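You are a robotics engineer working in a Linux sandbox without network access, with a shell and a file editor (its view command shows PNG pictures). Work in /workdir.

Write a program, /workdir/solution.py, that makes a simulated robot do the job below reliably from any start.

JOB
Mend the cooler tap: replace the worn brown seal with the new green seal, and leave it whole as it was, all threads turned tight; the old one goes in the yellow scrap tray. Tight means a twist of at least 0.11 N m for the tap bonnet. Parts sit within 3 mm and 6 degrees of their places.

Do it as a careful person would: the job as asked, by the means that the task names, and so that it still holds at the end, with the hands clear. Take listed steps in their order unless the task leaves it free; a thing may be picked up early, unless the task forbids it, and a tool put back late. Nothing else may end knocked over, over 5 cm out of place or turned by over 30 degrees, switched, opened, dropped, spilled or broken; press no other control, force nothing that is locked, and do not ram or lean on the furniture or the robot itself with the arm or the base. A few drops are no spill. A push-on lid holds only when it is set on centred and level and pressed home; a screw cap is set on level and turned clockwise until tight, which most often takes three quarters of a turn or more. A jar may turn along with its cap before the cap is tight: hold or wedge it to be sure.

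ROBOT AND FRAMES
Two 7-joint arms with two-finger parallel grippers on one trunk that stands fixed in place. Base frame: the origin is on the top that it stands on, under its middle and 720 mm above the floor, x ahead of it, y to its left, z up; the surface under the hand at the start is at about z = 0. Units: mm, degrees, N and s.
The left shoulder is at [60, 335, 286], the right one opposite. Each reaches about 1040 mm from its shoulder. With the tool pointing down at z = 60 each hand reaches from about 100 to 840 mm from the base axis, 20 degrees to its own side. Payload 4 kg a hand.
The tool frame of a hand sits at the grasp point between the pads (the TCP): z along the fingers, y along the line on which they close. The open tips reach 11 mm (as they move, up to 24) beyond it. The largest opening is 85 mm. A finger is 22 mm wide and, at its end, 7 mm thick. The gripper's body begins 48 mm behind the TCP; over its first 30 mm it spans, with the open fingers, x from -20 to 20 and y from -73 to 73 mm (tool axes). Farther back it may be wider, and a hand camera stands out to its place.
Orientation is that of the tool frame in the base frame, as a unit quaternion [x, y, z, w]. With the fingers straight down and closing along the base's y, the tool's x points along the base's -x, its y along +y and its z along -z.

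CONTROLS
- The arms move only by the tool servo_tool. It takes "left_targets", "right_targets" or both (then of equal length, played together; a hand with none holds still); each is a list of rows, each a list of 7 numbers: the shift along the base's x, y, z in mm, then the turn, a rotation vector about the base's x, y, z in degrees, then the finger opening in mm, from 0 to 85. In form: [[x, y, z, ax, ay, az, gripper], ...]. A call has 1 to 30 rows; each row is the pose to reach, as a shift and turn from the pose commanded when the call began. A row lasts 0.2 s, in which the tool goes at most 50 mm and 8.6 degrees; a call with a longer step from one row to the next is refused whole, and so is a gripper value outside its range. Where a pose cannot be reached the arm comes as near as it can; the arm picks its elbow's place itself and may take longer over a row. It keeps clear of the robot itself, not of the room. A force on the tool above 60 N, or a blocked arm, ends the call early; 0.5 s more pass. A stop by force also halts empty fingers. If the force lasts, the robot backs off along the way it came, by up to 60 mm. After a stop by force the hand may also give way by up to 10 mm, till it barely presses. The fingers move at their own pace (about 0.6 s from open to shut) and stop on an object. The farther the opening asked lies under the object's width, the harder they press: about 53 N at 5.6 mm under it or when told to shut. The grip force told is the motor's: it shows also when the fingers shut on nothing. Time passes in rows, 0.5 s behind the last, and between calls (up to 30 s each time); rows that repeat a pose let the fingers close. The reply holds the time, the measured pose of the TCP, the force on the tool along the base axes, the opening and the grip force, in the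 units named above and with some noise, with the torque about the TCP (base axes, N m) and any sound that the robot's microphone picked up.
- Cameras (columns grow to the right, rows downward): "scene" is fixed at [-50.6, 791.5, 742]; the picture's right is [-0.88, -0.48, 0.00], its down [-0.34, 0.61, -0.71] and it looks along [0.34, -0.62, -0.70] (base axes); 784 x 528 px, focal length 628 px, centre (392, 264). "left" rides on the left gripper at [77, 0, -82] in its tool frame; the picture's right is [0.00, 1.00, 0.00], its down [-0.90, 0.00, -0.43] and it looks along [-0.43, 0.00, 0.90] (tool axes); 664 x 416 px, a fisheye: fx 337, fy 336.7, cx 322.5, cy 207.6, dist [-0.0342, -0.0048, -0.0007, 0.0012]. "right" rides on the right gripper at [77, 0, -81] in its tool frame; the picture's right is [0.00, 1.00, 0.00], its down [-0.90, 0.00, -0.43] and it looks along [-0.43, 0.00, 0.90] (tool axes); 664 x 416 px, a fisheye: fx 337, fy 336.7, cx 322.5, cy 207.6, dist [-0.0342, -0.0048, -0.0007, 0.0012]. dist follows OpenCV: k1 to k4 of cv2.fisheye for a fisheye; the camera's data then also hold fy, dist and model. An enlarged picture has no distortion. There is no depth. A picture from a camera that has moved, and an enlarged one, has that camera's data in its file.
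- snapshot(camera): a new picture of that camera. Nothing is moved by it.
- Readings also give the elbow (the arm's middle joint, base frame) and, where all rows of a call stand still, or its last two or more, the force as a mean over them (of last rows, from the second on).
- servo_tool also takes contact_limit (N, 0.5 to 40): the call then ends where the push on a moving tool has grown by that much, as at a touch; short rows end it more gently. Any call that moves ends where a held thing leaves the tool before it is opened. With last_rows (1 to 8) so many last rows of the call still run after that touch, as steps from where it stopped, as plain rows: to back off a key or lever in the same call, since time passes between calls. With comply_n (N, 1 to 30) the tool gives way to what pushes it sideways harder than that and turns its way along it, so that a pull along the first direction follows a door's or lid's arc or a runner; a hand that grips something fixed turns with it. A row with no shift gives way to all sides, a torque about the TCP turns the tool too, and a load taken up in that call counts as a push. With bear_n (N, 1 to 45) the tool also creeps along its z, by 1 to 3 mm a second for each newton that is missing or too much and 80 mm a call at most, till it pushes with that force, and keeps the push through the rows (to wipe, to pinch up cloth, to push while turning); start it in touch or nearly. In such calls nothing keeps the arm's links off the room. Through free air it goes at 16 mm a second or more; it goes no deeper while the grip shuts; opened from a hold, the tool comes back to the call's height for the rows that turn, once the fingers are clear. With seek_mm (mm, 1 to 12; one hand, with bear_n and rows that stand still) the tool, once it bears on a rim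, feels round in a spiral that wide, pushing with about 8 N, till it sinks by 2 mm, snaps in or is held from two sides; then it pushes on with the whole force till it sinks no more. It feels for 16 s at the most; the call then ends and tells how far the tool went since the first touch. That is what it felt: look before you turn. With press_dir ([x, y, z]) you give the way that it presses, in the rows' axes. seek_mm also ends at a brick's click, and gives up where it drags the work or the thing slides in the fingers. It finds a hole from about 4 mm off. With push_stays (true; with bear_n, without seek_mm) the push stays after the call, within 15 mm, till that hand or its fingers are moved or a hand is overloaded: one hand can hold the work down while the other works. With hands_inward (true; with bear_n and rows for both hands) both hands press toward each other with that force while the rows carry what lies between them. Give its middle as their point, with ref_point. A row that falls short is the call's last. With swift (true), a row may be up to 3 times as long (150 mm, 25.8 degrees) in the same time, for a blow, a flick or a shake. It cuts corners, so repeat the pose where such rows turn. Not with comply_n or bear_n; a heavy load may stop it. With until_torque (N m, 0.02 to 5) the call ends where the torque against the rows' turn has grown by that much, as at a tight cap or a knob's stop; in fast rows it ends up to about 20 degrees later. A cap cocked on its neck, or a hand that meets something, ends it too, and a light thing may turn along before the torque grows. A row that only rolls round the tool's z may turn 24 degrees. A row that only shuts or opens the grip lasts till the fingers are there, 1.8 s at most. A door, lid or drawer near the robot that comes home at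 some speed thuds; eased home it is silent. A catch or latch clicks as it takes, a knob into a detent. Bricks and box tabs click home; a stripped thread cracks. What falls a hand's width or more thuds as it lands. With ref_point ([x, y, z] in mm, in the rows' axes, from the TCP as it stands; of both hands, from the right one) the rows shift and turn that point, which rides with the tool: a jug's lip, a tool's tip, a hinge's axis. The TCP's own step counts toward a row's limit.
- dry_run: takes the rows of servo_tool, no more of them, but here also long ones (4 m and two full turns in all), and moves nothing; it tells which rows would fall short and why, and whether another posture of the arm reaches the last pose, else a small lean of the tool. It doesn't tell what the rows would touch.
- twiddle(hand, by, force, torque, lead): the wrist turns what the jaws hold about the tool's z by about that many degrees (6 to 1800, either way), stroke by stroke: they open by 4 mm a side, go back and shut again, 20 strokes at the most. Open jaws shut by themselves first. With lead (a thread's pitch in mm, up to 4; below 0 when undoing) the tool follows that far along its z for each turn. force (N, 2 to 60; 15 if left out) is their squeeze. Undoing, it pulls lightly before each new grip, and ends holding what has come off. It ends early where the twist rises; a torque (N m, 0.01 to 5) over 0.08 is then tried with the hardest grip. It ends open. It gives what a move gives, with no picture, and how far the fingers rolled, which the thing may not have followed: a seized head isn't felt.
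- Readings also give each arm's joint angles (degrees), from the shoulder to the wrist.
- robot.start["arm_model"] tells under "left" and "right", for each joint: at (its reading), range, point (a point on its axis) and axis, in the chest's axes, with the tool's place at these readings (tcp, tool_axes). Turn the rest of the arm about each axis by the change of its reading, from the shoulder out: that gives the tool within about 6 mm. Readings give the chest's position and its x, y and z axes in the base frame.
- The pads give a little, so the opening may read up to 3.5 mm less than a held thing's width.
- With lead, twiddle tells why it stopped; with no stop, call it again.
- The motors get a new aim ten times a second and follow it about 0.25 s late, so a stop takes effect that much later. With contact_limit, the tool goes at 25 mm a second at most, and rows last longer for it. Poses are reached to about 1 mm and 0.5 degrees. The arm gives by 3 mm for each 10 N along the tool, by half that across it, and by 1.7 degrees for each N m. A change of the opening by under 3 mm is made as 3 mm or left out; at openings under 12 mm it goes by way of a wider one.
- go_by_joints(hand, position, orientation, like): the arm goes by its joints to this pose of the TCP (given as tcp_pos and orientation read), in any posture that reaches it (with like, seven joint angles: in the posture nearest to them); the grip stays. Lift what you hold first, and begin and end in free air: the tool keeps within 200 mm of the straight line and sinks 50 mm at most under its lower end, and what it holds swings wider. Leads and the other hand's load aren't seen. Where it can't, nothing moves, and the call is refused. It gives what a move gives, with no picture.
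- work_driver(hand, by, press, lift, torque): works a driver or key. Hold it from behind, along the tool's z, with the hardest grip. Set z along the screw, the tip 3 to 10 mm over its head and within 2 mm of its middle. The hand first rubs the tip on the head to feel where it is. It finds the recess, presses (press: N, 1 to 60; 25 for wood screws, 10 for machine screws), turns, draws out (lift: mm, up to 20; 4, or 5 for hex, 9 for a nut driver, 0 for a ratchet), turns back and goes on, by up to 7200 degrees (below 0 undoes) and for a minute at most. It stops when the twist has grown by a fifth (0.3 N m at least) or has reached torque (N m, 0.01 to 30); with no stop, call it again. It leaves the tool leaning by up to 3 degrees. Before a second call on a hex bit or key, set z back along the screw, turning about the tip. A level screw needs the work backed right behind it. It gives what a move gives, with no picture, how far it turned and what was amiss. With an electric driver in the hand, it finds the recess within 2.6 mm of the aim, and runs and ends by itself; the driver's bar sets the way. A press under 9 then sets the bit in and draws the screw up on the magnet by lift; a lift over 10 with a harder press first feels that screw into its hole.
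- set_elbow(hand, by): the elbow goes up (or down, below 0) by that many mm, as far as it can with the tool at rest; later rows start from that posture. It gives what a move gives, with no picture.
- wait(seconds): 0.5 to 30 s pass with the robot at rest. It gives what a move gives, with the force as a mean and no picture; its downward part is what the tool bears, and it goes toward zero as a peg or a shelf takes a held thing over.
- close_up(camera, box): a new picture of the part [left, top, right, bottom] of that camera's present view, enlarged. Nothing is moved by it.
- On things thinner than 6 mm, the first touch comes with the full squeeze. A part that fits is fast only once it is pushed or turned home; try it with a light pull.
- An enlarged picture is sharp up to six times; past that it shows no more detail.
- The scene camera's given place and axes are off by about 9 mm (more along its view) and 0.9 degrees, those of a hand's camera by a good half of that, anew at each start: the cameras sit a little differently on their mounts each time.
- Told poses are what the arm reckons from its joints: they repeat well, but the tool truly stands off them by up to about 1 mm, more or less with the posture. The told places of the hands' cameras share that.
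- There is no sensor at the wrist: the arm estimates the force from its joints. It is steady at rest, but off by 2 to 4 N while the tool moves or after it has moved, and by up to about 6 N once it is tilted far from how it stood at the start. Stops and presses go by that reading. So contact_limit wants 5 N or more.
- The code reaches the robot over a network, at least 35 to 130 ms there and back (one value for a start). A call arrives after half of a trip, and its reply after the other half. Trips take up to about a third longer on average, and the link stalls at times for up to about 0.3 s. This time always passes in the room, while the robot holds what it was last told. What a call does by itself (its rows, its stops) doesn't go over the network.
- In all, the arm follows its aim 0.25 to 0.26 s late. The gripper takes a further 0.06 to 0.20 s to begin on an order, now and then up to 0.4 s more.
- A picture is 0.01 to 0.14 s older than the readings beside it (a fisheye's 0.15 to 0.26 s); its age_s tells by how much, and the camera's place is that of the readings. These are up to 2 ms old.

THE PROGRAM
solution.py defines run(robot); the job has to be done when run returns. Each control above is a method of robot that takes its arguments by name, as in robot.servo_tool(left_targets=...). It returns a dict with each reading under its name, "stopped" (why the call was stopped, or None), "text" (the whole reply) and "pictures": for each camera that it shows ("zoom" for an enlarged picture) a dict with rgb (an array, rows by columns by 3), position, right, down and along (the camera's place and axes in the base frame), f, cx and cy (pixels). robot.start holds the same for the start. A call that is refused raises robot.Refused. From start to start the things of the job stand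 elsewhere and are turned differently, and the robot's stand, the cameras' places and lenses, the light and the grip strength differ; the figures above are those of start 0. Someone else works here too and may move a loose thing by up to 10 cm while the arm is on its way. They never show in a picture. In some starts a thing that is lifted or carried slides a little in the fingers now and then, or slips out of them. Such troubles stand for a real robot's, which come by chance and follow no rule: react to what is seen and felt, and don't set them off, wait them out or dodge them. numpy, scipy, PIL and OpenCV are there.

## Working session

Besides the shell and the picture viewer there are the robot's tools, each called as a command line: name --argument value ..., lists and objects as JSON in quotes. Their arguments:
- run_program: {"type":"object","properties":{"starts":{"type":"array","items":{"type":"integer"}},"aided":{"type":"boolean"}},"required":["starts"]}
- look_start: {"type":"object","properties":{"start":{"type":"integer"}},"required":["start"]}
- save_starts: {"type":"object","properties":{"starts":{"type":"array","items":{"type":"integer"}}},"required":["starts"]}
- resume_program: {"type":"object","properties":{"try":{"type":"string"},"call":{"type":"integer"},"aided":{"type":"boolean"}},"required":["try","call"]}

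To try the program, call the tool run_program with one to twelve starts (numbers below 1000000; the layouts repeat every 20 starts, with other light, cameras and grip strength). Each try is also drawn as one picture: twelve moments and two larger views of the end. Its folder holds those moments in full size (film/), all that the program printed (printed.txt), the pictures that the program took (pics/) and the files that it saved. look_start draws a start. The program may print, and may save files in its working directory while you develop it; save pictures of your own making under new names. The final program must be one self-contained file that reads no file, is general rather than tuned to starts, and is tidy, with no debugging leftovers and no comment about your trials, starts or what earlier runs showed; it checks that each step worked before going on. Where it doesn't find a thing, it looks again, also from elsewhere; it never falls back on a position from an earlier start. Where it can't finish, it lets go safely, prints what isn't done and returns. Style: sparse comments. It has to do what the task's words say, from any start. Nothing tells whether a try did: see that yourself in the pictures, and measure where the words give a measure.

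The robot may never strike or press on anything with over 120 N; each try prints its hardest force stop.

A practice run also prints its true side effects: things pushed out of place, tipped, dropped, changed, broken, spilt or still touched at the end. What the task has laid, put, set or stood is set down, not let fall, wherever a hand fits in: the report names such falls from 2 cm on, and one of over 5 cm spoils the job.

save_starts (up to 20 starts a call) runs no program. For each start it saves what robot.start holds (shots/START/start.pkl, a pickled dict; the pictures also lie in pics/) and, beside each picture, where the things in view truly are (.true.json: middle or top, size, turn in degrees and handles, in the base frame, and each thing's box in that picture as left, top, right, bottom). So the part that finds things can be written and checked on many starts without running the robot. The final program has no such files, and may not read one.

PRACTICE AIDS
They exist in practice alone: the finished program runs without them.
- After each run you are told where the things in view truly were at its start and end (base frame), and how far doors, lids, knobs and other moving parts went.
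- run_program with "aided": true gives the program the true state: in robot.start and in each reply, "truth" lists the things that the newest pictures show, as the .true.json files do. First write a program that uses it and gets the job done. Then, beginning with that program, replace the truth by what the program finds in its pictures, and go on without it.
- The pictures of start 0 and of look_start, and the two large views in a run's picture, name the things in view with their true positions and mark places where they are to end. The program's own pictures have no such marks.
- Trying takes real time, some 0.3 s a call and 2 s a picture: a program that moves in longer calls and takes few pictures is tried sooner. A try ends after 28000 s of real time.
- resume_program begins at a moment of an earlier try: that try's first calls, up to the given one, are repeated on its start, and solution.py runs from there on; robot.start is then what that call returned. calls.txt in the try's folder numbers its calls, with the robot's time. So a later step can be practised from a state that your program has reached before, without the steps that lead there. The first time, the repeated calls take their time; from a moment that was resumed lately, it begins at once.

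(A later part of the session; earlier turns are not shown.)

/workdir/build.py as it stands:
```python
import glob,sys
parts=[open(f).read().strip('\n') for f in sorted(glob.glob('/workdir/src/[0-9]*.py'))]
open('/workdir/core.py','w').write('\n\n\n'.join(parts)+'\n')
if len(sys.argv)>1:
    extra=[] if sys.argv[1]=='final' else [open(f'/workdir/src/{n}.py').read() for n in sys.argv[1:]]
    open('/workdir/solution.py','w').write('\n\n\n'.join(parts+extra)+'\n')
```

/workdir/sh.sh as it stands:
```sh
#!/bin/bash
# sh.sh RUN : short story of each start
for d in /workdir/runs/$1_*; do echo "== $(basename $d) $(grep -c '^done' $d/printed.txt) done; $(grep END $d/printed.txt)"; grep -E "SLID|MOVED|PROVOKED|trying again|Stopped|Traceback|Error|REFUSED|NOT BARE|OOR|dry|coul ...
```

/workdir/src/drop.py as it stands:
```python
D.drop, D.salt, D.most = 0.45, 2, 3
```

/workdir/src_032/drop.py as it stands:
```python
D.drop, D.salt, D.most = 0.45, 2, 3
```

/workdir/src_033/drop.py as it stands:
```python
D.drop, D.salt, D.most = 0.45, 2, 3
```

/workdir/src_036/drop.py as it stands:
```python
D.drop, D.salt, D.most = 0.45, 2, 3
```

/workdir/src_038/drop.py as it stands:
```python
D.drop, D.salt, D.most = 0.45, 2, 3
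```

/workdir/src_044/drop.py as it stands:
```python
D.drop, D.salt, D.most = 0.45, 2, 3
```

```bash
cd /workdir/ex; timeout 570 python3 drops.py 10 5 2 3 11 12 13 18 > /tmp/drops.txt; grep -c " ok " /tmp/drops.txt; wc -l < /tmp/drops.txt; grep -v " ok " /tmp/drops.txt; grep "'l" /tmp/drops.txt; awk '{print $NF}' /tmp/drops.txt | sort -n | tail -3
```

```text
60
60
17
17
20
```

```bash
cd /workdir; (cd ex; timeout 500 python3 sim.py | cut -c1-60); echo 'D.drop, D.salt, D.most = 0.4, 3, 2' > src/drop.py; python3 build.py dev drop
```

```text
0 right ok 15s 18 [([400, 20], 0), ([140, 160], 0), ([380, -
1 right ok 17s 18 [([300, 140], 0), ([280, 260], 0), ([340, 
2 right ok 17s 16 [([360, -200], 0), ([480, -180], 0), ([200
3 right ok 17s 16 [([360, -200], 0), ([480, -180], 0), ([200
4 right ok 18s 18 [([140, 158], 0), ([400, 20], 0), ([440, -
5 right ok 19s 18 [([160, 158], 0), ([460, 40], 0), ([160, 4
6 right ok 20s 18 [([160, 158], 0), ([180, 60], 0), ([420, -
7 left ok 18s 18 [([240, -200], 0), ([260, -140], 0), ([140,
8 right ok 19s 18 [([180, 138], 0), ([460, 0], 0), ([180, 20
9 left ok 20s 18 [([300, 140], 0), ([340, 240], 0), ([340, -
10 left ok 14s 16 [([240, -338], 0), ([260, 100], 0), ([300,
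11 right ok 17s 16 [([360, -200], 0), ([480, -180], 0), ([60
12 right ok 16s 16 [([480, -180], 0), ([360, -280], 0), ([20
13 right ok 17s 16 [([360, -200], 0), ([480, -180], 0), ([20
14 right ok 16s 18 [([140, 158], 0), ([140, 20], 0), ([360, 
15 right ok 14s 16 [([160, 98], 0), ([180, 0], 0), ([300, -4
16 right ok 16s 16 [([480, -180], 0), ([200, -60], 0), ([220
17 left ok 16s 18 [([300, 140], 0), ([360, 240], 0), ([480, 
18 right ok 13s 16 [([360, -200], 0), ([480, -180], 0), ([60
19 right ok 14s 18 [([160, 158], 0), ([180, 60], 0), ([420, 
```

run_program --starts '[42,43,51,52,53,56,58,62,63,71,72,78]' --aided true

```text
start 42: the program ran to its end; ended at 583 s after 377 calls; force stops 0; side effects: none; picture: runs/048_start42/film.png
truly, at the start (base frame, mm): new green seal middle [444.0, -33.0, 31.0], turned -104.0 degrees; tap bonnet middle [350.0, -62.0, 69.0], turned 0.0 degrees; blue tap paddle middle [350.0, -83.0, 97.0], turned 0.0 degrees; yellow scrap tray inside top [570.0, -42.0, 4.0], turned 0.0 degrees; cooler tap leaflet middle [401.0, 229.0, 133.0], turned 16.0 degrees; yellow scrap tray middle [570.0, -42.0, 13.0], turned 0.0 degrees; thing middle [871.0, 129.0, 43.0], turned -90.0 degrees
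truly, at the end (base frame, mm): new green seal middle [350.0, -63.0, 71.0], turned -96.0 degrees; tap bonnet middle [350.0, -62.0, 69.0], turned 110.0 degrees; blue tap paddle middle [350.0, -83.0, 97.0], turned -1.0 degrees; worn brown seal middle [571.0, -42.0, 35.0], turned -14.0 degrees; yellow scrap tray inside top [570.0, -42.0, 4.0], turned 0.0 degrees

start 43: the program ran to its end; ended at 930 s after 597 calls; force stops 0; side effects: none; picture: runs/048_start43/film.png
truly, at the start (base frame, mm): new green seal middle [175.0, 21.0, 31.0], turned 116.0 degrees; tap bonnet middle [350.0, -62.0, 69.0], turned 0.0 degrees; blue tap paddle middle [350.0, -83.0, 97.0], turned 0.0 degrees; yellow scrap tray inside top [570.0, -42.0, 4.0], turned 0.0 degrees; cooler tap leaflet middle [433.0, 213.0, 133.0], turned -15.0 degrees; yellow scrap tray middle [570.0, -42.0, 13.0], turned 0.0 degrees
truly, at the end (base frame, mm): new green seal middle [350.0, -62.0, 71.0], turned 148.0 degrees; tap bonnet middle [350.0, -62.0, 69.0], turned 106.0 degrees; blue tap paddle middle [350.0, -83.0, 97.0], turned -1.0 degrees; worn brown seal middle [571.0, -43.0, 35.0], turned -4.0 degrees; yellow scrap tray inside top [570.0, -42.0, 4.0], turned 0.0 degrees

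start 51: the program ran to its end; ended at 694 s after 430 calls; force stops 0; side effects: ct worn was dropped, not set down; picture: runs/048_start51/film.png
truly, at the start (base frame, mm): new green seal middle [165.0, -83.0, 31.0], turned 141.0 degrees; tap bonnet middle [350.0, -62.0, 69.0], turned 0.0 degrees; blue tap paddle middle [350.0, -83.0, 97.0], turned 0.0 degrees; yellow scrap tray inside top [570.0, -42.0, 4.0], turned 0.0 degrees; cooler tap leaflet middle [337.0, 202.0, 133.0], turned 2.0 degrees; yellow scrap tray middle [570.0, -42.0, 13.0], turned 0.0 degrees
truly, at the end (base frame, mm): new green seal middle [350.0, -62.0, 71.0], turned 74.0 degrees; tap bonnet middle [350.0, -62.0, 69.0], turned -106.0 degrees; blue tap paddle middle [350.0, -83.0, 97.0], turned -1.0 degrees; worn brown seal middle [576.0, -40.0, 14.0], turned -74.0 degrees; yellow scrap tray inside top [570.0, -43.0, 4.0], turned 1.0 degrees

start 52: the program ran to its end; ended at 825 s after 531 calls; force stops 0; side effects: ct worn was dropped, not set down; picture: runs/048_start52/film.png
truly, at the start (base frame, mm): new green seal middle [358.0, -167.0, 31.0], turned -79.0 degrees; tap bonnet middle [350.0, -62.0, 69.0], turned 0.0 degrees; blue tap paddle middle [350.0, -83.0, 97.0], turned 0.0 degrees; yellow scrap tray inside top [570.0, -42.0, 4.0], turned 0.0 degrees; cooler tap leaflet middle [450.0, 174.0, 133.0], turned 11.0 degrees; yellow scrap tray middle [570.0, -42.0, 13.0], turned 0.0 degrees
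truly, at the end (base frame, mm): new green seal middle [350.0, -62.0, 71.0], turned -140.0 degrees; tap bonnet middle [350.0, -62.0, 69.0], turned 91.0 degrees; blue tap paddle middle [350.0, -83.0, 97.0], turned 0.0 degrees; worn brown seal middle [571.0, -49.0, 14.0], turned -77.0 degrees; yellow scrap tray inside top [571.0, -42.0, 4.0], turned 0.0 degrees

start 53: the program ran to its end; ended at 554 s after 338 calls; force stops 0; side effects: none; picture: runs/048_start53/film.png
truly, at the start (base frame, mm): new green seal middle [234.0, -54.0, 31.0], turned 153.0 degrees; tap bonnet middle [350.0, -62.0, 69.0], turned 0.0 degrees; blue tap paddle middle [350.0, -83.0, 97.0], turned 0.0 degrees; yellow scrap tray inside top [570.0, -42.0, 4.0], turned 0.0 degrees; cooler tap leaflet middle [467.0, 236.0, 133.0], turned -18.0 degrees; yellow scrap tray middle [570.0, -42.0, 13.0], turned 0.0 degrees; thing middle [871.0, 129.0, 43.0], turned -90.0 degrees
truly, at the end (base frame, mm): new green seal middle [350.0, -62.0, 71.0], turned 139.0 degrees; tap bonnet middle [350.0, -62.0, 69.0], turned 89.0 degrees; blue tap paddle middle [349.0, -83.0, 97.0], turned -2.0 degrees; worn brown seal middle [570.0, -43.0, 35.0], turned -12.0 degrees; yellow scrap tray inside top [570.0, -42.0, 4.0], turned 0.0 degrees

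start 56: the program ran to its end; ended at 1545 s after 990 calls; force stops 0; side effects: none; picture: runs/048_start56/film.png
truly, at the start (base frame, mm): new green seal middle [360.0, -188.0, 31.0], turned -52.0 degrees; tap bonnet middle [350.0, -62.0, 69.0], turned 0.0 degrees; blue tap paddle middle [350.0, -83.0, 97.0], turned 0.0 degrees; yellow scrap tray inside top [570.0, -42.0, 4.0], turned 0.0 degrees; cooler tap leaflet middle [473.0, 248.0, 133.0], turned -21.0 degrees; yellow scrap tray middle [570.0, -42.0, 13.0], turned 0.0 degrees
truly, at the end (base frame, mm): new green seal middle [350.0, -62.0, 71.0], turned -37.0 degrees; tap bonnet middle [350.0, -62.0, 69.0], turned 89.0 degrees; blue tap paddle middle [350.0, -83.0, 97.0], turned -1.0 degrees; worn brown seal middle [571.0, -41.0, 35.0], turned -15.0 degrees; yellow scrap tray inside top [570.0, -42.0, 4.0], turned 0.0 degrees

start 58: the program ran to its end; ended at 638 s after 386 calls; force stops 0; side effects: ct scrap was pushed out of place; picture: runs/048_start58/film.png
truly, at the start (base frame, mm): new green seal middle [223.0, -22.0, 31.0], turned -98.0 degrees; tap bonnet middle [350.0, -62.0, 69.0], turned 0.0 degrees; blue tap paddle middle [350.0, -83.0, 97.0], turned 0.0 degrees; yellow scrap tray inside top [570.0, -42.0, 4.0], turned 0.0 degrees; cooler tap leaflet middle [415.0, 197.0, 133.0], turned 15.0 degrees; yellow scrap tray middle [570.0, -42.0, 13.0], turned 0.0 degrees
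truly, at the end (base frame, mm): new green seal middle [230.0, 1.0, 32.0], turned -93.0 degrees; tap spring middle [440.0, -299.0, 12.0], turned -43.0 degrees; tap bonnet middle [480.0, -179.0, 17.0], turned 63.0 degrees; blue tap paddle middle [349.0, -238.0, 10.0], turned -30.0 degrees; worn brown seal middle [206.0, -78.0, 17.0], turned 60.0 degrees; yellow scrap tray inside top [208.0, -44.0, 13.0], turned -25.0 degrees

start 62: the program ran to its end; ended at 719 s after 430 calls; force stops 0; side effects: none; picture: runs/048_start62/film.png
truly, at the start (base frame, mm): new green seal middle [444.0, -33.0, 31.0], turned -104.0 degrees; tap bonnet middle [350.0, -62.0, 69.0], turned 0.0 degrees; blue tap paddle middle [350.0, -83.0, 97.0], turned 0.0 degrees; yellow scrap tray inside top [570.0, -42.0, 4.0], turned 0.0 degrees; cooler tap leaflet middle [401.0, 229.0, 133.0], turned 16.0 degrees; yellow scrap tray middle [570.0, -42.0, 13.0], turned 0.0 degrees
truly, at the end (base frame, mm): new green seal middle [350.0, -61.0, 71.0], turned -77.0 degrees; tap bonnet middle [350.0, -62.0, 69.0], turned 103.0 degrees; blue tap paddle middle [350.0, -83.0, 97.0], turned -1.0 degrees; worn brown seal middle [569.0, -42.0, 35.0], turned -15.0 degrees; yellow scrap tray inside top [570.0, -42.0, 4.0], turned 0.0 degrees

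start 63: the program ran to its end; ended at 772 s after 472 calls; force stops 0; side effects: none; picture: runs/048_start63/film.png
truly, at the start (base frame, mm): new green seal middle [175.0, 22.0, 31.0], turned 116.0 degrees; tap bonnet middle [350.0, -62.0, 69.0], turned 0.0 degrees; blue tap paddle middle [350.0, -83.0, 97.0], turned 0.0 degrees; yellow scrap tray inside top [570.0, -42.0, 4.0], turned 0.0 degrees; cooler tap leaflet middle [433.0, 213.0, 133.0], turned -15.0 degrees; yellow scrap tray middle [570.0, -42.0, 13.0], turned 0.0 degrees
truly, at the end (base frame, mm): new green seal middle [350.0, -62.0, 71.0], turned 85.0 degrees; tap bonnet middle [350.0, -62.0, 69.0], turned 74.0 degrees; blue tap paddle middle [350.0, -83.0, 97.0], turned 0.0 degrees; worn brown seal middle [570.0, -43.0, 35.0], turned -17.0 degrees; yellow scrap tray inside top [570.0, -42.0, 4.0], turned 0.0 degrees

start 71: the program ran to its end; ended at 1839 s after 1254 calls; force stops 0; side effects: ct spring on the floor; picture: runs/048_start71/film.png
truly, at the start (base frame, mm): new green seal middle [165.0, -83.0, 31.0], turned 141.0 degrees; tap bonnet middle [350.0, -62.0, 69.0], turned 0.0 degrees; blue tap paddle middle [350.0, -83.0, 97.0], turned 0.0 degrees; yellow scrap tray inside top [570.0, -42.0, 4.0], turned 0.0 degrees; cooler tap leaflet middle [337.0, 202.0, 133.0], turned 2.0 degrees; yellow scrap tray middle [570.0, -42.0, 13.0], turned 0.0 degrees
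truly, at the end (base frame, mm): new green seal middle [350.0, -63.0, 71.0], turned 126.0 degrees; tap bonnet middle [454.0, -247.0, 17.0], turned 56.0 degrees; blue tap paddle middle [355.0, -233.0, 10.0], turned -26.0 degrees; worn brown seal middle [571.0, -41.0, 35.0], turned -13.0 degrees; yellow scrap tray inside top [570.0, -42.0, 4.0], turned 0.0 degrees; cooler tap leaflet middle [337.0, 202.0, 133.0], turned 2.0 degrees

start 72: the program ran to its end; ended at 670 s after 443 calls; force stops 0; side effects: none; picture: runs/048_start72/film.png
truly, at the start (base frame, mm): new green seal middle [358.0, -167.0, 31.0], turned -79.0 degrees; tap bonnet middle [350.0, -62.0, 69.0], turned 0.0 degrees; blue tap paddle middle [350.0, -83.0, 97.0], turned 0.0 degrees; yellow scrap tray inside top [570.0, -42.0, 4.0], turned 0.0 degrees; cooler tap leaflet middle [450.0, 174.0, 133.0], turned 11.0 degrees; yellow scrap tray middle [570.0, -42.0, 13.0], turned 0.0 degrees; thing middle [871.0, 129.0, 43.0], turned -90.0 degrees
truly, at the end (base frame, mm): new green seal middle [350.0, -62.0, 71.0], turned 26.0 degrees; tap bonnet middle [350.0, -62.0, 69.0], turned 89.0 degrees; blue tap paddle middle [350.0, -83.0, 97.0], turned -1.0 degrees; worn brown seal middle [569.0, -43.0, 35.0], turned -16.0 degrees; yellow scrap tray inside top [571.0, -42.0, 4.0], turned 0.0 degrees

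start 78: the program ran to its end; ended at 912 s after 590 calls; force stops 0; side effects: none; picture: runs/048_start78/film.png
truly, at the start (base frame, mm): new green seal middle [223.0, -22.0, 31.0], turned -98.0 degrees; tap bonnet middle [350.0, -62.0, 69.0], turned 0.0 degrees; blue tap paddle middle [350.0, -83.0, 97.0], turned 0.0 degrees; yellow scrap tray inside top [570.0, -42.0, 4.0], turned 0.0 degrees; cooler tap leaflet middle [415.0, 197.0, 133.0], turned 15.0 degrees; yellow scrap tray middle [570.0, -42.0, 13.0], turned 0.0 degrees
truly, at the end (base frame, mm): new green seal middle [350.0, -62.0, 71.0], turned -113.0 degrees; tap bonnet middle [350.0, -62.0, 69.0], turned 105.0 degrees; blue tap paddle middle [350.0, -83.0, 97.0], turned 0.0 degrees; worn brown seal middle [571.0, -40.0, 35.0], turned -26.0 degrees; yellow scrap tray inside top [570.0, -42.0, 4.0], turned 0.0 degrees
```

```bash
cd /workdir; python3 build.py final; ./sh.sh 048 190 10; echo; sed -n '/done: take the spring/,$p' runs/048_start58/printed.txt | grep -v '^ *$' | cut -c1-220 | head -80
```

```text
== 048_start42 10 done; [  583 #377] END real 774 | blue tap paddle [350.0, -83.0, 97.0] tilt 0 yaw -1.0 tap bonnet [350.0, -62.0, 69.0] tilt 0 yaw 110.0 tap spring [350.0, -62.0, 70.0] tilt 0 yaw 1.0 worn brown seal [571.0, -42.0, 35.0] tilt 0 yaw -14.0 new green seal [350.0, -63.0, 71.0] tilt 0 yaw -96.0
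[  271 #179] servo_tool {} right [349.4, -62.3, 150.2] F [0.8, -1.5, -1.6] Tz -0.07 w 28.8 [ 46  23   5 110  -3  48   5] PROVOKED: the held thing left the tool  
a part slipped out of the fingers; trying again
== 048_start43 10 done; [  930 #597] END real 1380 | blue tap paddle [350.0, -83.0, 97.0] tilt 0 yaw -1.0 tap bonnet [350.0, -62.0, 69.0] tilt 0 yaw 106.0 tap spring [350.0, -63.0, 70.0] tilt 0 yaw -65.0 worn brown seal [571.0, -43.0, 35.0] tilt 0 yaw -4.0 new green seal [350.0, -62.0, 71.0] tilt 0 yaw 148.0
[  217 #132] SLID tap spring [ 1.2  0.1 22.5  0. ] [ -48.  -142.3  130.    60. ] at [199.4, -79.9, 149.9]
a part slipped out of the fingers; trying again
[  219 #133] MOVED tap spring [53.0, -50.0, 19.0] [66.0, -59.0, 7.0] tilt 90 yaw 76.0
[  396 #262] servo_tool {} right [348.9, -63.6, 150.5] F [2.6, 0.3, 1.6] Tz 0.14 w 28.8 [ 61  24  25 111 -13  48  16] PROVOKED: the held thing left the tool  
a part slipped out of the fingers; trying again
[  457 #307] servo_tool {} right [349.7, -63.4, 125.8] F [5.5, -0.4, 2.2] Tz 0.07 w 28.8 [ 60  26  25 112 -16  44  19] PROVOKED: the held thing left the tool  
a part slipped out of the fingers; trying again
[  920 #588] SLID blue tap paddle [-20.7  -0.5  16.3   1. ] [-20.4   0.1  13.6   0. ] at [350.1, -62.6, 110.7]
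== 048_start51 10 done; [  694 #430] END real 939 | blue tap paddle [350.0, -83.0, 97.0] tilt 0 yaw -1.0 tap bonnet [350.0, -62.0, 69.0] tilt 0 yaw -106.0 tap spring [349.0, -64.0, 70.0] tilt 0 yaw -152.0 worn brown seal [576.0, -40.0, 14.0] tilt 90 yaw -74.0 new green seal [350.0, -62.0, 71.0] tilt 1 yaw 74.0
[  248 #157] servo_tool {} right [570.1, -41.1, 149.2] F [-0.2, -0.2, 1.2] Tz -0.11 w 28.7 [34 45 10 69 -8 66  6] PROVOKED: the held thing left the tool thud 
a part slipped out of the fingers; trying again
[  446 #302] servo_tool {} right [349.9, -60.8, 150.4] F [0.0, -1.7, 0.2] Tz -0.14 w 61.7 [ 47  23   5 110  -3  47   5] PROVOKED: the held thing left the tool  
a part slipped out of the fingers; trying again
[  681 #419] SLID blue tap paddle [-20.6  -0.   16.5   1. ] [-21.6  -0.1  13.8   0. ] at [350.2, -61.3, 110.7]
== 048_start52 10 done; [  825 #531] END real 1188 | blue tap paddle [350.0, -83.0, 97.0] tilt 0 yaw 0.0 tap bonnet [350.0, -62.0, 69.0] tilt 0 yaw 91.0 tap spring [352.0, -62.0, 70.0] tilt 180 yaw 124.0 worn brown seal [571.0, -49.0, 14.0] tilt 90 yaw -77.0 new green seal [350.0, -62.0, 71.0] tilt 0 yaw -140.0
[  222 #134] servo_tool {} right [200.6, -60.4, 57.0] F [-1.5, 0.5, -0.1] Tz 0.0 w 38.0 [ 58  27  -6 132   7  21  -9] PROVOKED: the held thing left the tool thud 
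a part slipped out of the fingers; trying again
[  286 #182] servo_tool {} right [572.1, -40.6, 149.6] F [-0.4, -1.0, 0.9] Tz 0.08 w 28.9 [32 45  6 68 -5 68  4] PROVOKED: the held thing left the tool  
a part slipped out of the fingers; trying again
a part slipped out of the fingers; trying again
[  610 #412] MOVED tap spring [579.0, -180.0, 128.0] [551.0, -163.0, 12.0] tilt 180 yaw -175.0
== 048_start53 10 done; [  554 #338] END real 738 | blue tap paddle [349.0, -83.0, 97.0] tilt 0 yaw -2.0 tap bonnet [350.0, -62.0, 69.0] tilt 0 yaw 89.0 tap spring [351.0, -63.0, 70.0] tilt 0 yaw 3.0 worn brown seal [570.0, -43.0, 35.0] tilt 0 yaw -12.0 new green seal [350.0, -62.0, 71.0] tilt 0 yaw 139.0
[  541 #327] SLID blue tap paddle [-20.5  -0.6  16.7   0. ] [-21.   -0.8  13.8   0. ] at [349.8, -62.1, 110.9]
== 048_start56 10 done; [ 1545 #990] END real 2243 | blue tap paddle [350.0, -83.0, 97.0] tilt 0 yaw -1.0 tap bonnet [350.0, -62.0, 69.0] tilt 0 yaw 89.0 tap spring [350.0, -61.0, 70.0] tilt 0 yaw -113.0 worn brown seal [571.0, -41.0, 35.0] tilt 0 yaw -15.0 new green seal [350.0, -62.0, 71.0] tilt 0 yaw -37.0
a part slipped out of the fingers; trying again
[  326 #202] MOVED tap spring [286.0, -31.0, 12.0] [271.0, -46.0, 7.0] tilt 90 yaw -167.0
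[ 1052 #655] servo_tool {} right [591.8, -231.4, 151.9] F [0.4, -0.7, 0.6] Tz 0.3 w 36.8 [-38  71 -56  68  -4  74 106] PROVOKED: the held thing left the tool thud 
a part slipped out of the fingers; trying again
a part slipped out of the fingers; trying again
[ 1162 #741] servo_tool {} right [600.3, -266.3, 150.1] F [0.3, -0.4, 0.9] Tz 0.1 w 36.8 [-52  66 -65  91   7  44  84] PROVOKED: the held thing left the tool thud 
a part slipped out of the fingers; trying again
[ 1165 #742] MOVED tap spring [581.0, -322.0, 17.0] [573.0, -337.0, 7.0] tilt 90 yaw 154.0
[ 1271 #826] MOVED tap spring [360.0, -280.0, 12.0] [325.0, -328.0, 12.0] tilt 0 yaw 110.0
the spring is not as it was; trying again
== 048_start58 5 done; [  638 #386] END real 1108 | blue tap paddle [349.0, -238.0, 10.0] tilt 0 yaw -30.0 tap bonnet [480.0, -179.0, 17.0] tilt 0 yaw 63.0 tap spring [440.0, -299.0, 12.0] tilt 0 yaw -43.0 worn brown seal [206.0, -78.0, 17.0] tilt 90 yaw 60.0 new green seal [230.0, 1.0, 32.0] tilt 11 yaw -93.0
[  238 #151] servo_tool {} right [570.9, -42.3, 189.8] F [0.4, -0.9, -1.8] Tz -0.17 w 28.9 [ 38  43  17  65 -12  73   9] PROVOKED: the held thing left the tool thud 
a part slipped out of the fingers; trying again
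[  328 #201] servo_tool {} right [573.1, -36.6, 74.3] F [1.6, -2.2, 0.9] Tz 0.11 w 16.7 [ 31  51   4  72  -4  58 -27] PROVOKED: the held thing left the tool  
a part slipped out of the fingers; trying again
the fingers met something beside the worn seal; trying again
[  446 #291] MOVED yellow scrap tray [563.0, -33.0, 13.0] [563.0, -32.0, 130.0] tilt 1 yaw 6.0
[  448 #293] MOVED yellow scrap tray [563.0, -32.0, 130.0] [565.0, -6.0, 171.0] tilt 1 yaw 15.0
[  450 #298] MOVED yellow scrap tray [565.0, -6.0, 171.0] [507.0, 47.0, 170.0] tilt 0 yaw 30.0
[  454 #302] MOVED yellow scrap tray [507.0, 47.0, 170.0] [593.0, 78.0, 171.0] tilt 1 yaw 30.0
[  459 #306] MOVED yellow scrap tray [593.0, 78.0, 171.0] [329.0, -13.0, 171.0] tilt 0 yaw 46.0
== 048_start62 10 done; [  719 #430] END real 1650 | blue tap paddle [350.0, -83.0, 97.0] tilt 0 yaw -1.0 tap bonnet [350.0, -62.0, 69.0] tilt 0 yaw 103.0 tap spring [349.0, -62.0, 70.0] tilt 2 yaw 29.0 worn brown seal [569.0, -42.0, 35.0] tilt 0 yaw -15.0 new green seal [350.0, -61.0, 71.0] tilt 0 yaw -77.0
[  506 #307] servo_tool {} right [349.5, -62.7, 135.2] F [1.7, -0.3, 0.0] Tz 0.13 w 42.8 [ 43  24   1 111  -1  44  48] PROVOKED: the held thing left the tool  
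a part slipped out of the fingers; trying again
== 048_start63 10 done; [  772 #472] END real 1112 | blue tap paddle [350.0, -83.0, 97.0] tilt 0 yaw 0.0 tap bonnet [350.0, -62.0, 69.0] tilt 0 yaw 74.0 tap spring [351.0, -63.0, 70.0] tilt 0 yaw -1.0 worn brown seal [570.0, -43.0, 35.0] tilt 0 yaw -17.0 new green seal [350.0, -62.0, 71.0] tilt 0 yaw 85.0
[   97 #62] servo_tool {} right [340.5, -176.6, 150.0] F [-0.2, -0.3, 1.5] Tz -0.01 w 42.8 [ 23  15  -7 123   3  42  33] PROVOKED: the held thing left the tool thud 
a part slipped out of the fingers; trying again
[  213 #125] servo_tool {} right [380.6, -260.3, 149.8] F [-0.6, -0.3, 1.0] Tz -0.02 w 60.9 [  4  16 -10 121   3  42  89] PROVOKED: the held thing left the tool thud 
a part slipped out of the fingers; trying again
== 048_start71 7 done; [ 1839 #1254] END real 2852 | blue tap paddle [355.0, -233.0, 10.0] tilt 0 yaw -26.0 tap bonnet [454.0, -247.0, 17.0] tilt 0 yaw 56.0 tap spring [13.0, -290.0, -713.0] tilt 90 yaw 107.0 worn brown seal [571.0, -41.0, 35.0] tilt 0 yaw -13.0 new green seal [350.0, -63.0, 71.0] tilt 0 yaw 126.0
[  102 #74] SLID blue tap paddle [-20.9   1.2  16.    0. ] [-14.    2.4  33.4   0. ] at [360.0, -219.6, 43.4]
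a part slipped out of the fingers; trying again
[  218 #140] servo_tool {} right [459.9, -239.3, 55.7] F [0.5, 1.7, 1.8] Tz 0.01 w 61.6 [ 13  35   1 113  -1  32  93] PROVOKED: the held thing left the tool  
a part slipped out of the fingers; trying again
[  285 #187] servo_tool {} right [400.3, -339.9, 88.8] F [1.0, 1.3, 0.2] Tz 0.03 w 38.1 [  1  25   4 124  -4  30   6] PROVOKED: the held thing left the tool thud, thud 
a part slipped out of the fingers; trying again
[  288 #188] MOVED tap spring [441.0, -686.0, -696.0] [13.0, -290.0, -713.0] tilt 90 yaw 107.0
the spring is not as it was; trying again
Stopped: the spring is not to be found. Not done: put the spring in, screw the bonnet tight, press the paddle on.
== 048_start72 10 done; [  670 #443] END real 915 | blue tap paddle [350.0, -83.0, 97.0] tilt 0 yaw -1.0 tap bonnet [350.0, -62.0, 69.0] tilt 0 yaw 89.0 tap spring [350.0, -63.0, 70.0] tilt 0 yaw -22.0 worn brown seal [569.0, -43.0, 35.0] tilt 0 yaw -16.0 new green seal [350.0, -62.0, 71.0] tilt 0 yaw 26.0
[  234 #150] servo_tool {} right [568.9, -42.3, 82.1] F [0.9, -0.9, 0.3] Tz 0.2 w 28.9 [30 49  1 73 -1 58  1] PROVOKED: the held thing left the tool  
a part slipped out of the fingers; trying again
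[  375 #258] servo_tool {} right [349.2, -63.3, 149.5] F [-1.0, -1.2, -0.9] Tz 0.08 w 38.0 [ 38  23  -6 110   3  47   0] PROVOKED: the held thing left the tool  
a part slipped out of the fingers; trying again
== 048_start78 10 done; [  912 #590] END real 1312 | blue tap paddle [350.0, -83.0, 97.0] tilt 0 yaw 0.0 tap bonnet [350.0, -62.0, 69.0] tilt 0 yaw 105.0 tap spring [350.0, -62.0, 70.0] tilt 0 yaw -3.0 worn brown seal [571.0, -40.0, 35.0] tilt 0 yaw -26.0 new green seal [350.0, -62.0, 71.0] tilt 0 yaw -113.0
[  535 #342] servo_tool {} right [349.2, -62.7, 149.8] F [1.8, -1.6, -1.9] Tz 0.05 w 42.8 [ 34  24 -12 110   7  47  40] PROVOKED: the held thing left the tool thud 
a part slipped out of the fingers; trying again
[  745 #476] servo_tool {} right [350.0, -62.1, 149.7] F [2.8, -0.7, -2.7] Tz -0.12 w 42.8 [ 38  23  -6 110   3  47  44] PROVOKED: the held thing left the tool thud 
a part slipped out of the fingers; trying again
the paddle points the wrong way; trying again

done: take the spring out
[  224 #142] fit measure_axis RIM 1 1 p [350.8 -63.1   0. ] yaw -89.6 tilt 0 score 0.35 err [  1.8  -1.1 -11. ] 2.0 0 cpu 0.1 log 7
[  238 #151] servo_tool {} right [570.9, -42.3, 189.8] F [0.4, -0.9, -1.8] Tz -0.17 w 28.9 [ 38  43  17  65 -12  73   9] PROVOKED: the held thing left the tool thud 
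a part slipped out of the fingers; trying again
[  244 #157] fit judge SEAL 1 73 p [593.2 -34.7  18.7] yaw -170.0 tilt 101 score 0.35 err [  0.7  -1.5 -13.1] -18.0 62 cpu 0.6 log 8
[  244 #158] fit judge SEAL 1 73 p [593.1 -35.1  18.7] yaw -170.0 tilt 101 score 0.27 err [  0.6  -1.9 -13.1] -18.0 62 cpu 0.7 log 9
[  247 #162] fit fit_tray TRAY 1 45 p [571.3 -43.6   0. ] yaw 179.7 tilt 0 score 0.61 err [ 1.3 -1.6 -0.5] 0.0 0 cpu 1.4 log 10
[  264 #178] fit inspect SEAL 3 73 p [594.  -36.4  14.5] yaw 12.9 tilt 90 score 0.18 err [  1.7  -1.6 -11.5] -18.0 62 cpu 3.6 log 11
[  264 #178] fit inspect SEAL 3 240 p [597.  -35.8  11.9] yaw 25.4 tilt 61 score 0.47 err [ 0.7 -0.5  0.5] -18.0 62 cpu 23.9 log 12
[  264 #178] search -> None right [602.8 -32.9 146.6] 91 0  | worn brown seal [622.0, -28.0, 26.0] tilt 62 yaw -18.0
[  294 #182] fit fit_tray TRAY 1 45 p [572.2 -43.    0. ] yaw 180.0 tilt 0 score 0.65 err [ 2.2 -1.  -0.5] 0.0 0 cpu 1.6 log 13
[  294 #182] pick -> False right [571.  -43.8 190. ] 91 0  | 
[  294 #182] pick -> False right [571.  -43.8 190. ] 91 0  | 
[  294 #182] pick -> False right [571.  -43.8 190. ] 91 0  | 
[  306 #187] fit track SEAL 1 5 p [596.9 -35.6  11.9] yaw 25.0 tilt 61 score 0.55 err [ 0.7 -0.5  0.5] -18.0 62 cpu 0.7 log 14
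[  306 #187] fit track SEAL 1 73 p [595.6 -36.2  14.5] yaw 19.0 tilt 90 score 0.29 err [  2.4   1.8 -11.5] -18.0 62 cpu 1.0 log 15
[  312 #191] fit track SEAL 1 5 p [597.1 -35.7  11.9] yaw 25.2 tilt 61 score 0.6 err [ 0.9 -0.4  0.5] -18.0 62 cpu 0.7 log 16
[  312 #191] fit track SEAL 1 73 p [612.3 -30.5  18.7] yaw 24.4 tilt 101 score 0.26 err [-36.9 -14.9 -13.1] -18.0 62 cpu 0.8 log 17
[  321 #194] pick -> True right [628.2 -26.8 147.9] -31 0 TIGHT | worn brown seal [621.0, -26.0, 125.0] tilt 62 yaw -38.0
[  323 #198] fit fit_tray TRAY 1 45 p [571.2 -37.5   0. ] yaw -0.1 tilt 0 score 0.69 err [ 1.2 -0.5 -0.5] 0.0 0 cpu 1.5 log 18
[  328 #201] servo_tool {} right [573.1, -36.6, 74.3] F [1.6, -2.2, 0.9] Tz 0.11 w 16.7 [ 31  51   4  72  -4  58 -27] PROVOKED: the held thing left the tool  
a part slipped out of the fingers; trying again
[  338 #208] fit judge SEAL 1 73 p [555.9 -61.8  14.5] yaw 0.0 tilt 90 score 0.44 err [ 1.4 -0.8  0.5] 91.0 90 cpu 0.5 log 19
[  338 #209] fit judge SEAL 1 73 p [555.4 -62.1  14.5] yaw 0.0 tilt 90 score 0.42 err [ 0.9 -1.1  0.5] 91.0 90 cpu 0.6 log 20
[  341 #213] fit fit_tray TRAY 1 45 p [571.3 -37.3   0. ] yaw -0.2 tilt 0 score 0.68 err [ 1.3 -0.3 -0.5] 0.0 0 cpu 1.4 log 21
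[  357 #228] fit inspect SEAL 3 73 p [555.5 -62.5  14.5] yaw 1.1 tilt 90 score 0.48 err [ 1.  -0.9  0.5] 91.0 90 cpu 2.7 log 22
[  357 #228] search -> None right [565.4 -61.6 143.8] -118 0  | worn brown seal [585.0, -61.0, 14.0] tilt 90 yaw 91.0
[  362 #232] fit fit_tray TRAY 1 45 p [571.4 -38.    0. ] yaw -0.3 tilt 0 score 0.68 err [ 1.4 -1.  -0.5] 0.0 0 cpu 1.4 log 23
[  362 #232] pick -> False right [571.4 -37.6 190.2] -90 0  | 
[  362 #232] pick -> False right [571.4 -37.6 190.2] -90 0  | 
[  362 #232] pick -> False right [571.4 -37.6 190.2] -90 0  | 
[  369 #237] fit track SEAL 1 5 p [555.7 -62.3  14.5] yaw 1.1 tilt 90 score 0.45 err [ 1.2 -0.7  0.5] 91.0 90 cpu 0.7 log 24
[  369 #237] fit track SEAL 1 73 p [555.7 -62.2  14.5] yaw 1.0 tilt 90 score 0.45 err [ 1.2 -0.7  0.5] 91.0 90 cpu 0.9 log 25
[  376 #241] fit track SEAL 1 5 p [555.6 -62.7  14.5] yaw 1.3 tilt 90 score 0.48 err [ 1.  -1.   0.5] 91.0 90 cpu 0.7 log 26
[  376 #241] fit track SEAL 1 73 p [555.6 -62.6  14.5] yaw 1.2 tilt 90 score 0.48 err [ 1.1 -1.   0.5] 91.0 90 cpu 0.8 log 27
[  384 #245] servo_tool {'contact_limit': 10} right [583.1, -59.2, 46.5] F [-0.5, -3.0, 0.2] Tz 0.11 w 16.7 [ 41  48  13  88   2  35 -51] stopped in row 11 (right hand): TOUCH  
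the fingers met something beside the worn seal; trying again
[  393 #251] fit judge SEAL 1 73 p [555.7 -71.   14.5] yaw 10.0 tilt 90 score 0.38 err [ 1.7 -0.7  0.5] 96.0 90 cpu 0.5 log 28
[  393 #252] fit judge SEAL 1 73 p [554.7 -71.4  18.7] yaw -170.0 tilt 101 score 0.3 err [ 0.2 -1.2 -1.1] 96.0 90 cpu 0.6 log 29
[  396 #256] fit fit_tray TRAY 1 45 p [571.  -39.4   0. ] yaw -2.6 tilt 0 score 0.68 err [ 1.  -0.4 -0.5] -3.0 0 cpu 1.2 log 30
[  410 #272] fit inspect SEAL 3 73 p [554.6 -68.9  14.5] yaw 5.9 tilt 90 score 0.47 err [ 0.9 -0.7  0.5] 96.0 90 cpu 2.6 log 31
[  410 #272] search -> None right [564.5 -70.1 146.7] 138 0  | worn brown seal [584.0, -65.0, 14.0] tilt 90 yaw 96.0
[  417 #276] fit fit_tray TRAY 1 45 p [572.1 -39.9   0. ] yaw -2.6 tilt 0 score 0.67 err [ 2.1 -0.9 -0.5] -3.0 0 cpu 1.4 log 32
[  423 #281] fit track SEAL 1 5 p [554.6 -69.3  14.5] yaw 6.1 tilt 90 score 0.5 err [ 0.9 -1.   0.5] 96.0 90 cpu 0.6 log 33
[  423 #281] fit track SEAL 1 73 p [554.6 -69.3  14.5] yaw 6.0 tilt 90 score 0.5 err [ 0.9 -1.1  0.5] 96.0 90 cpu 0.9 log 34
[  430 #285] fit track SEAL 1 5 p [554.2 -68.9  14.5] yaw 5.9 tilt 90 score 0.5 err [ 0.5 -0.7  0.5] 96.0 90 cpu 0.7 log 35
[  430 #285] fit track SEAL 1 73 p [554.2 -68.9  14.5] yaw 6.0 tilt 90 score 0.5 err [ 0.5 -0.8  0.5] 96.0 90 cpu 1.0 log 36
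[  446 #291] MOVED yellow scrap tray [563.0, -33.0, 13.0] [563.0, -32.0, 130.0] tilt 1 yaw 6.0
[  446 #291] pick -> True right [564.  -67.7 149.5] -22 0  | worn brown seal [583.0, -64.0, 132.0] tilt 90 yaw 98.0
[  448 #293] MOVED yellow scrap tray [563.0, -32.0, 130.0] [565.0, -6.0, 171.0] tilt 1 yaw 15.0
[  450 #298] MOVED yellow scrap tray [565.0, -6.0, 171.0] [507.0, 47.0, 170.0] tilt 0 yaw 30.0
[  451 #300] fit fit_tray TRAY 1 45 p [366.7  27.6   0. ] yaw 152.4 tilt 0 score 0.14 err [-140.3  -19.4 -157.5] 30.0 0 cpu 1.0 log 37
[  454 #302] MOVED yellow scrap tray [507.0, 47.0, 170.0] [593.0, 78.0, 171.0] tilt 1 yaw 30.0
[  455 #304] fit fit_tray TRAY 1 45 p [455.8  60.8   0. ] yaw 149.6 tilt 0 score 0.13 err [-137.2  -17.2 -158.5] 30.0 1 cpu 1.1 log 38
[  459 #306] MOVED yellow scrap tray [593.0, 78.0, 171.0] [329.0, -13.0, 171.0] tilt 0 yaw 46.0
[  462 #310] SLID worn brown seal [19.3 -1.8 17.5 90. ] [19.5 -1.7 17.2 65. ] at [631.5, 100.2, 174.3]
[  462 #310] MOVED yellow scrap tray [329.0, -13.0, 171.0] [614.0, 133.0, 158.0] tilt 25 yaw 45.0
[  466 #314] SLID worn brown seal [19.5 -1.7 17.2 65. ] [19.5 -2.2 17.6 90. ] at [461.7, -231.1, 189.6]
[  466 #314] MOVED yellow scrap tray [614.0, 133.0, 158.0] [455.0, -196.0, 170.0] tilt 0 yaw 15.0
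[  472 #318] MOVED yellow scrap tray [455.0, -196.0, 171.0] [473.0, 184.0, 171.0] tilt 0 yaw -14.0
[  472 #318] MOVED cooler tap leaflet [415.0, 197.0, 133.0] [409.0, 246.0, 133.0] tilt 0 yaw 16.0
[  477 #322] MOVED yellow scrap tray [473.0, 184.0, 171.0] [709.0, -207.0, 171.0] tilt 0 yaw -45.0
[  484 #327] MOVED yellow scrap tray [709.0, -207.0, 171.0] [115.0, -32.0, 171.0] tilt 0 yaw 30.0
[  488 #331] MOVED yellow scrap tray [115.0, -32.0, 171.0] [252.0, -221.0, 171.0] tilt 0 yaw -15.0
[  495 #335] SLID worn brown seal [19.5 -2.2 17.6 90. ] [20.5 -2.2 16.8 65. ] at [241.1, 55.3, 174.5]
[  495 #335] MOVED yellow scrap tray [252.0, -220.0, 171.0] [206.0, 66.0, 159.0] tilt 25 yaw 90.0
[  496 #337] fit fit_tray TRAY 1 45 p [125.5 124.7   0. ] yaw -0.7 tilt 0 score 0.17 err [ -80.5   58.7 -146.5] 90.0 25 cpu 1.7 log 39
the scrap tray is not to be found; trying again
[  511 #339] SLID worn brown seal [20.5 -2.2 16.8 65. ] [19.8 -1.6 17.4 90. ] at [576.7, -192.4, 149.4]
[  511 #339] MOVED yellow scrap tray [206.0, 66.0, 159.0] [561.0, -160.0, 131.0] tilt 0 yaw 31.0
[  512 #341] NOT BARE [ 600. -180.    0.]
the place for the worn seal is not free; trying again
[  522 #343] MOVED yellow scrap tray [561.0, -160.0, 131.0] [529.0, -231.0, 131.0] tilt 0 yaw 15.0
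[  523 #345] NOT BARE [ 560. -260.    0.]
the place for the worn seal is not free; trying again
[  534 #347] MOVED yellow scrap tray [529.0, -231.0, 131.0] [517.0, -285.0, 132.0] tilt 0 yaw 0.0
[  534 #349] NOT BARE [ 540. -320.    0.]
the place for the worn seal is not free; trying again
[  545 #351] MOVED yellow scrap tray [517.0, -285.0, 131.0] [588.0, -212.0, 131.0] tilt 1 yaw 15.0
[  546 #353] NOT BARE [ 620. -240.    0.]
```

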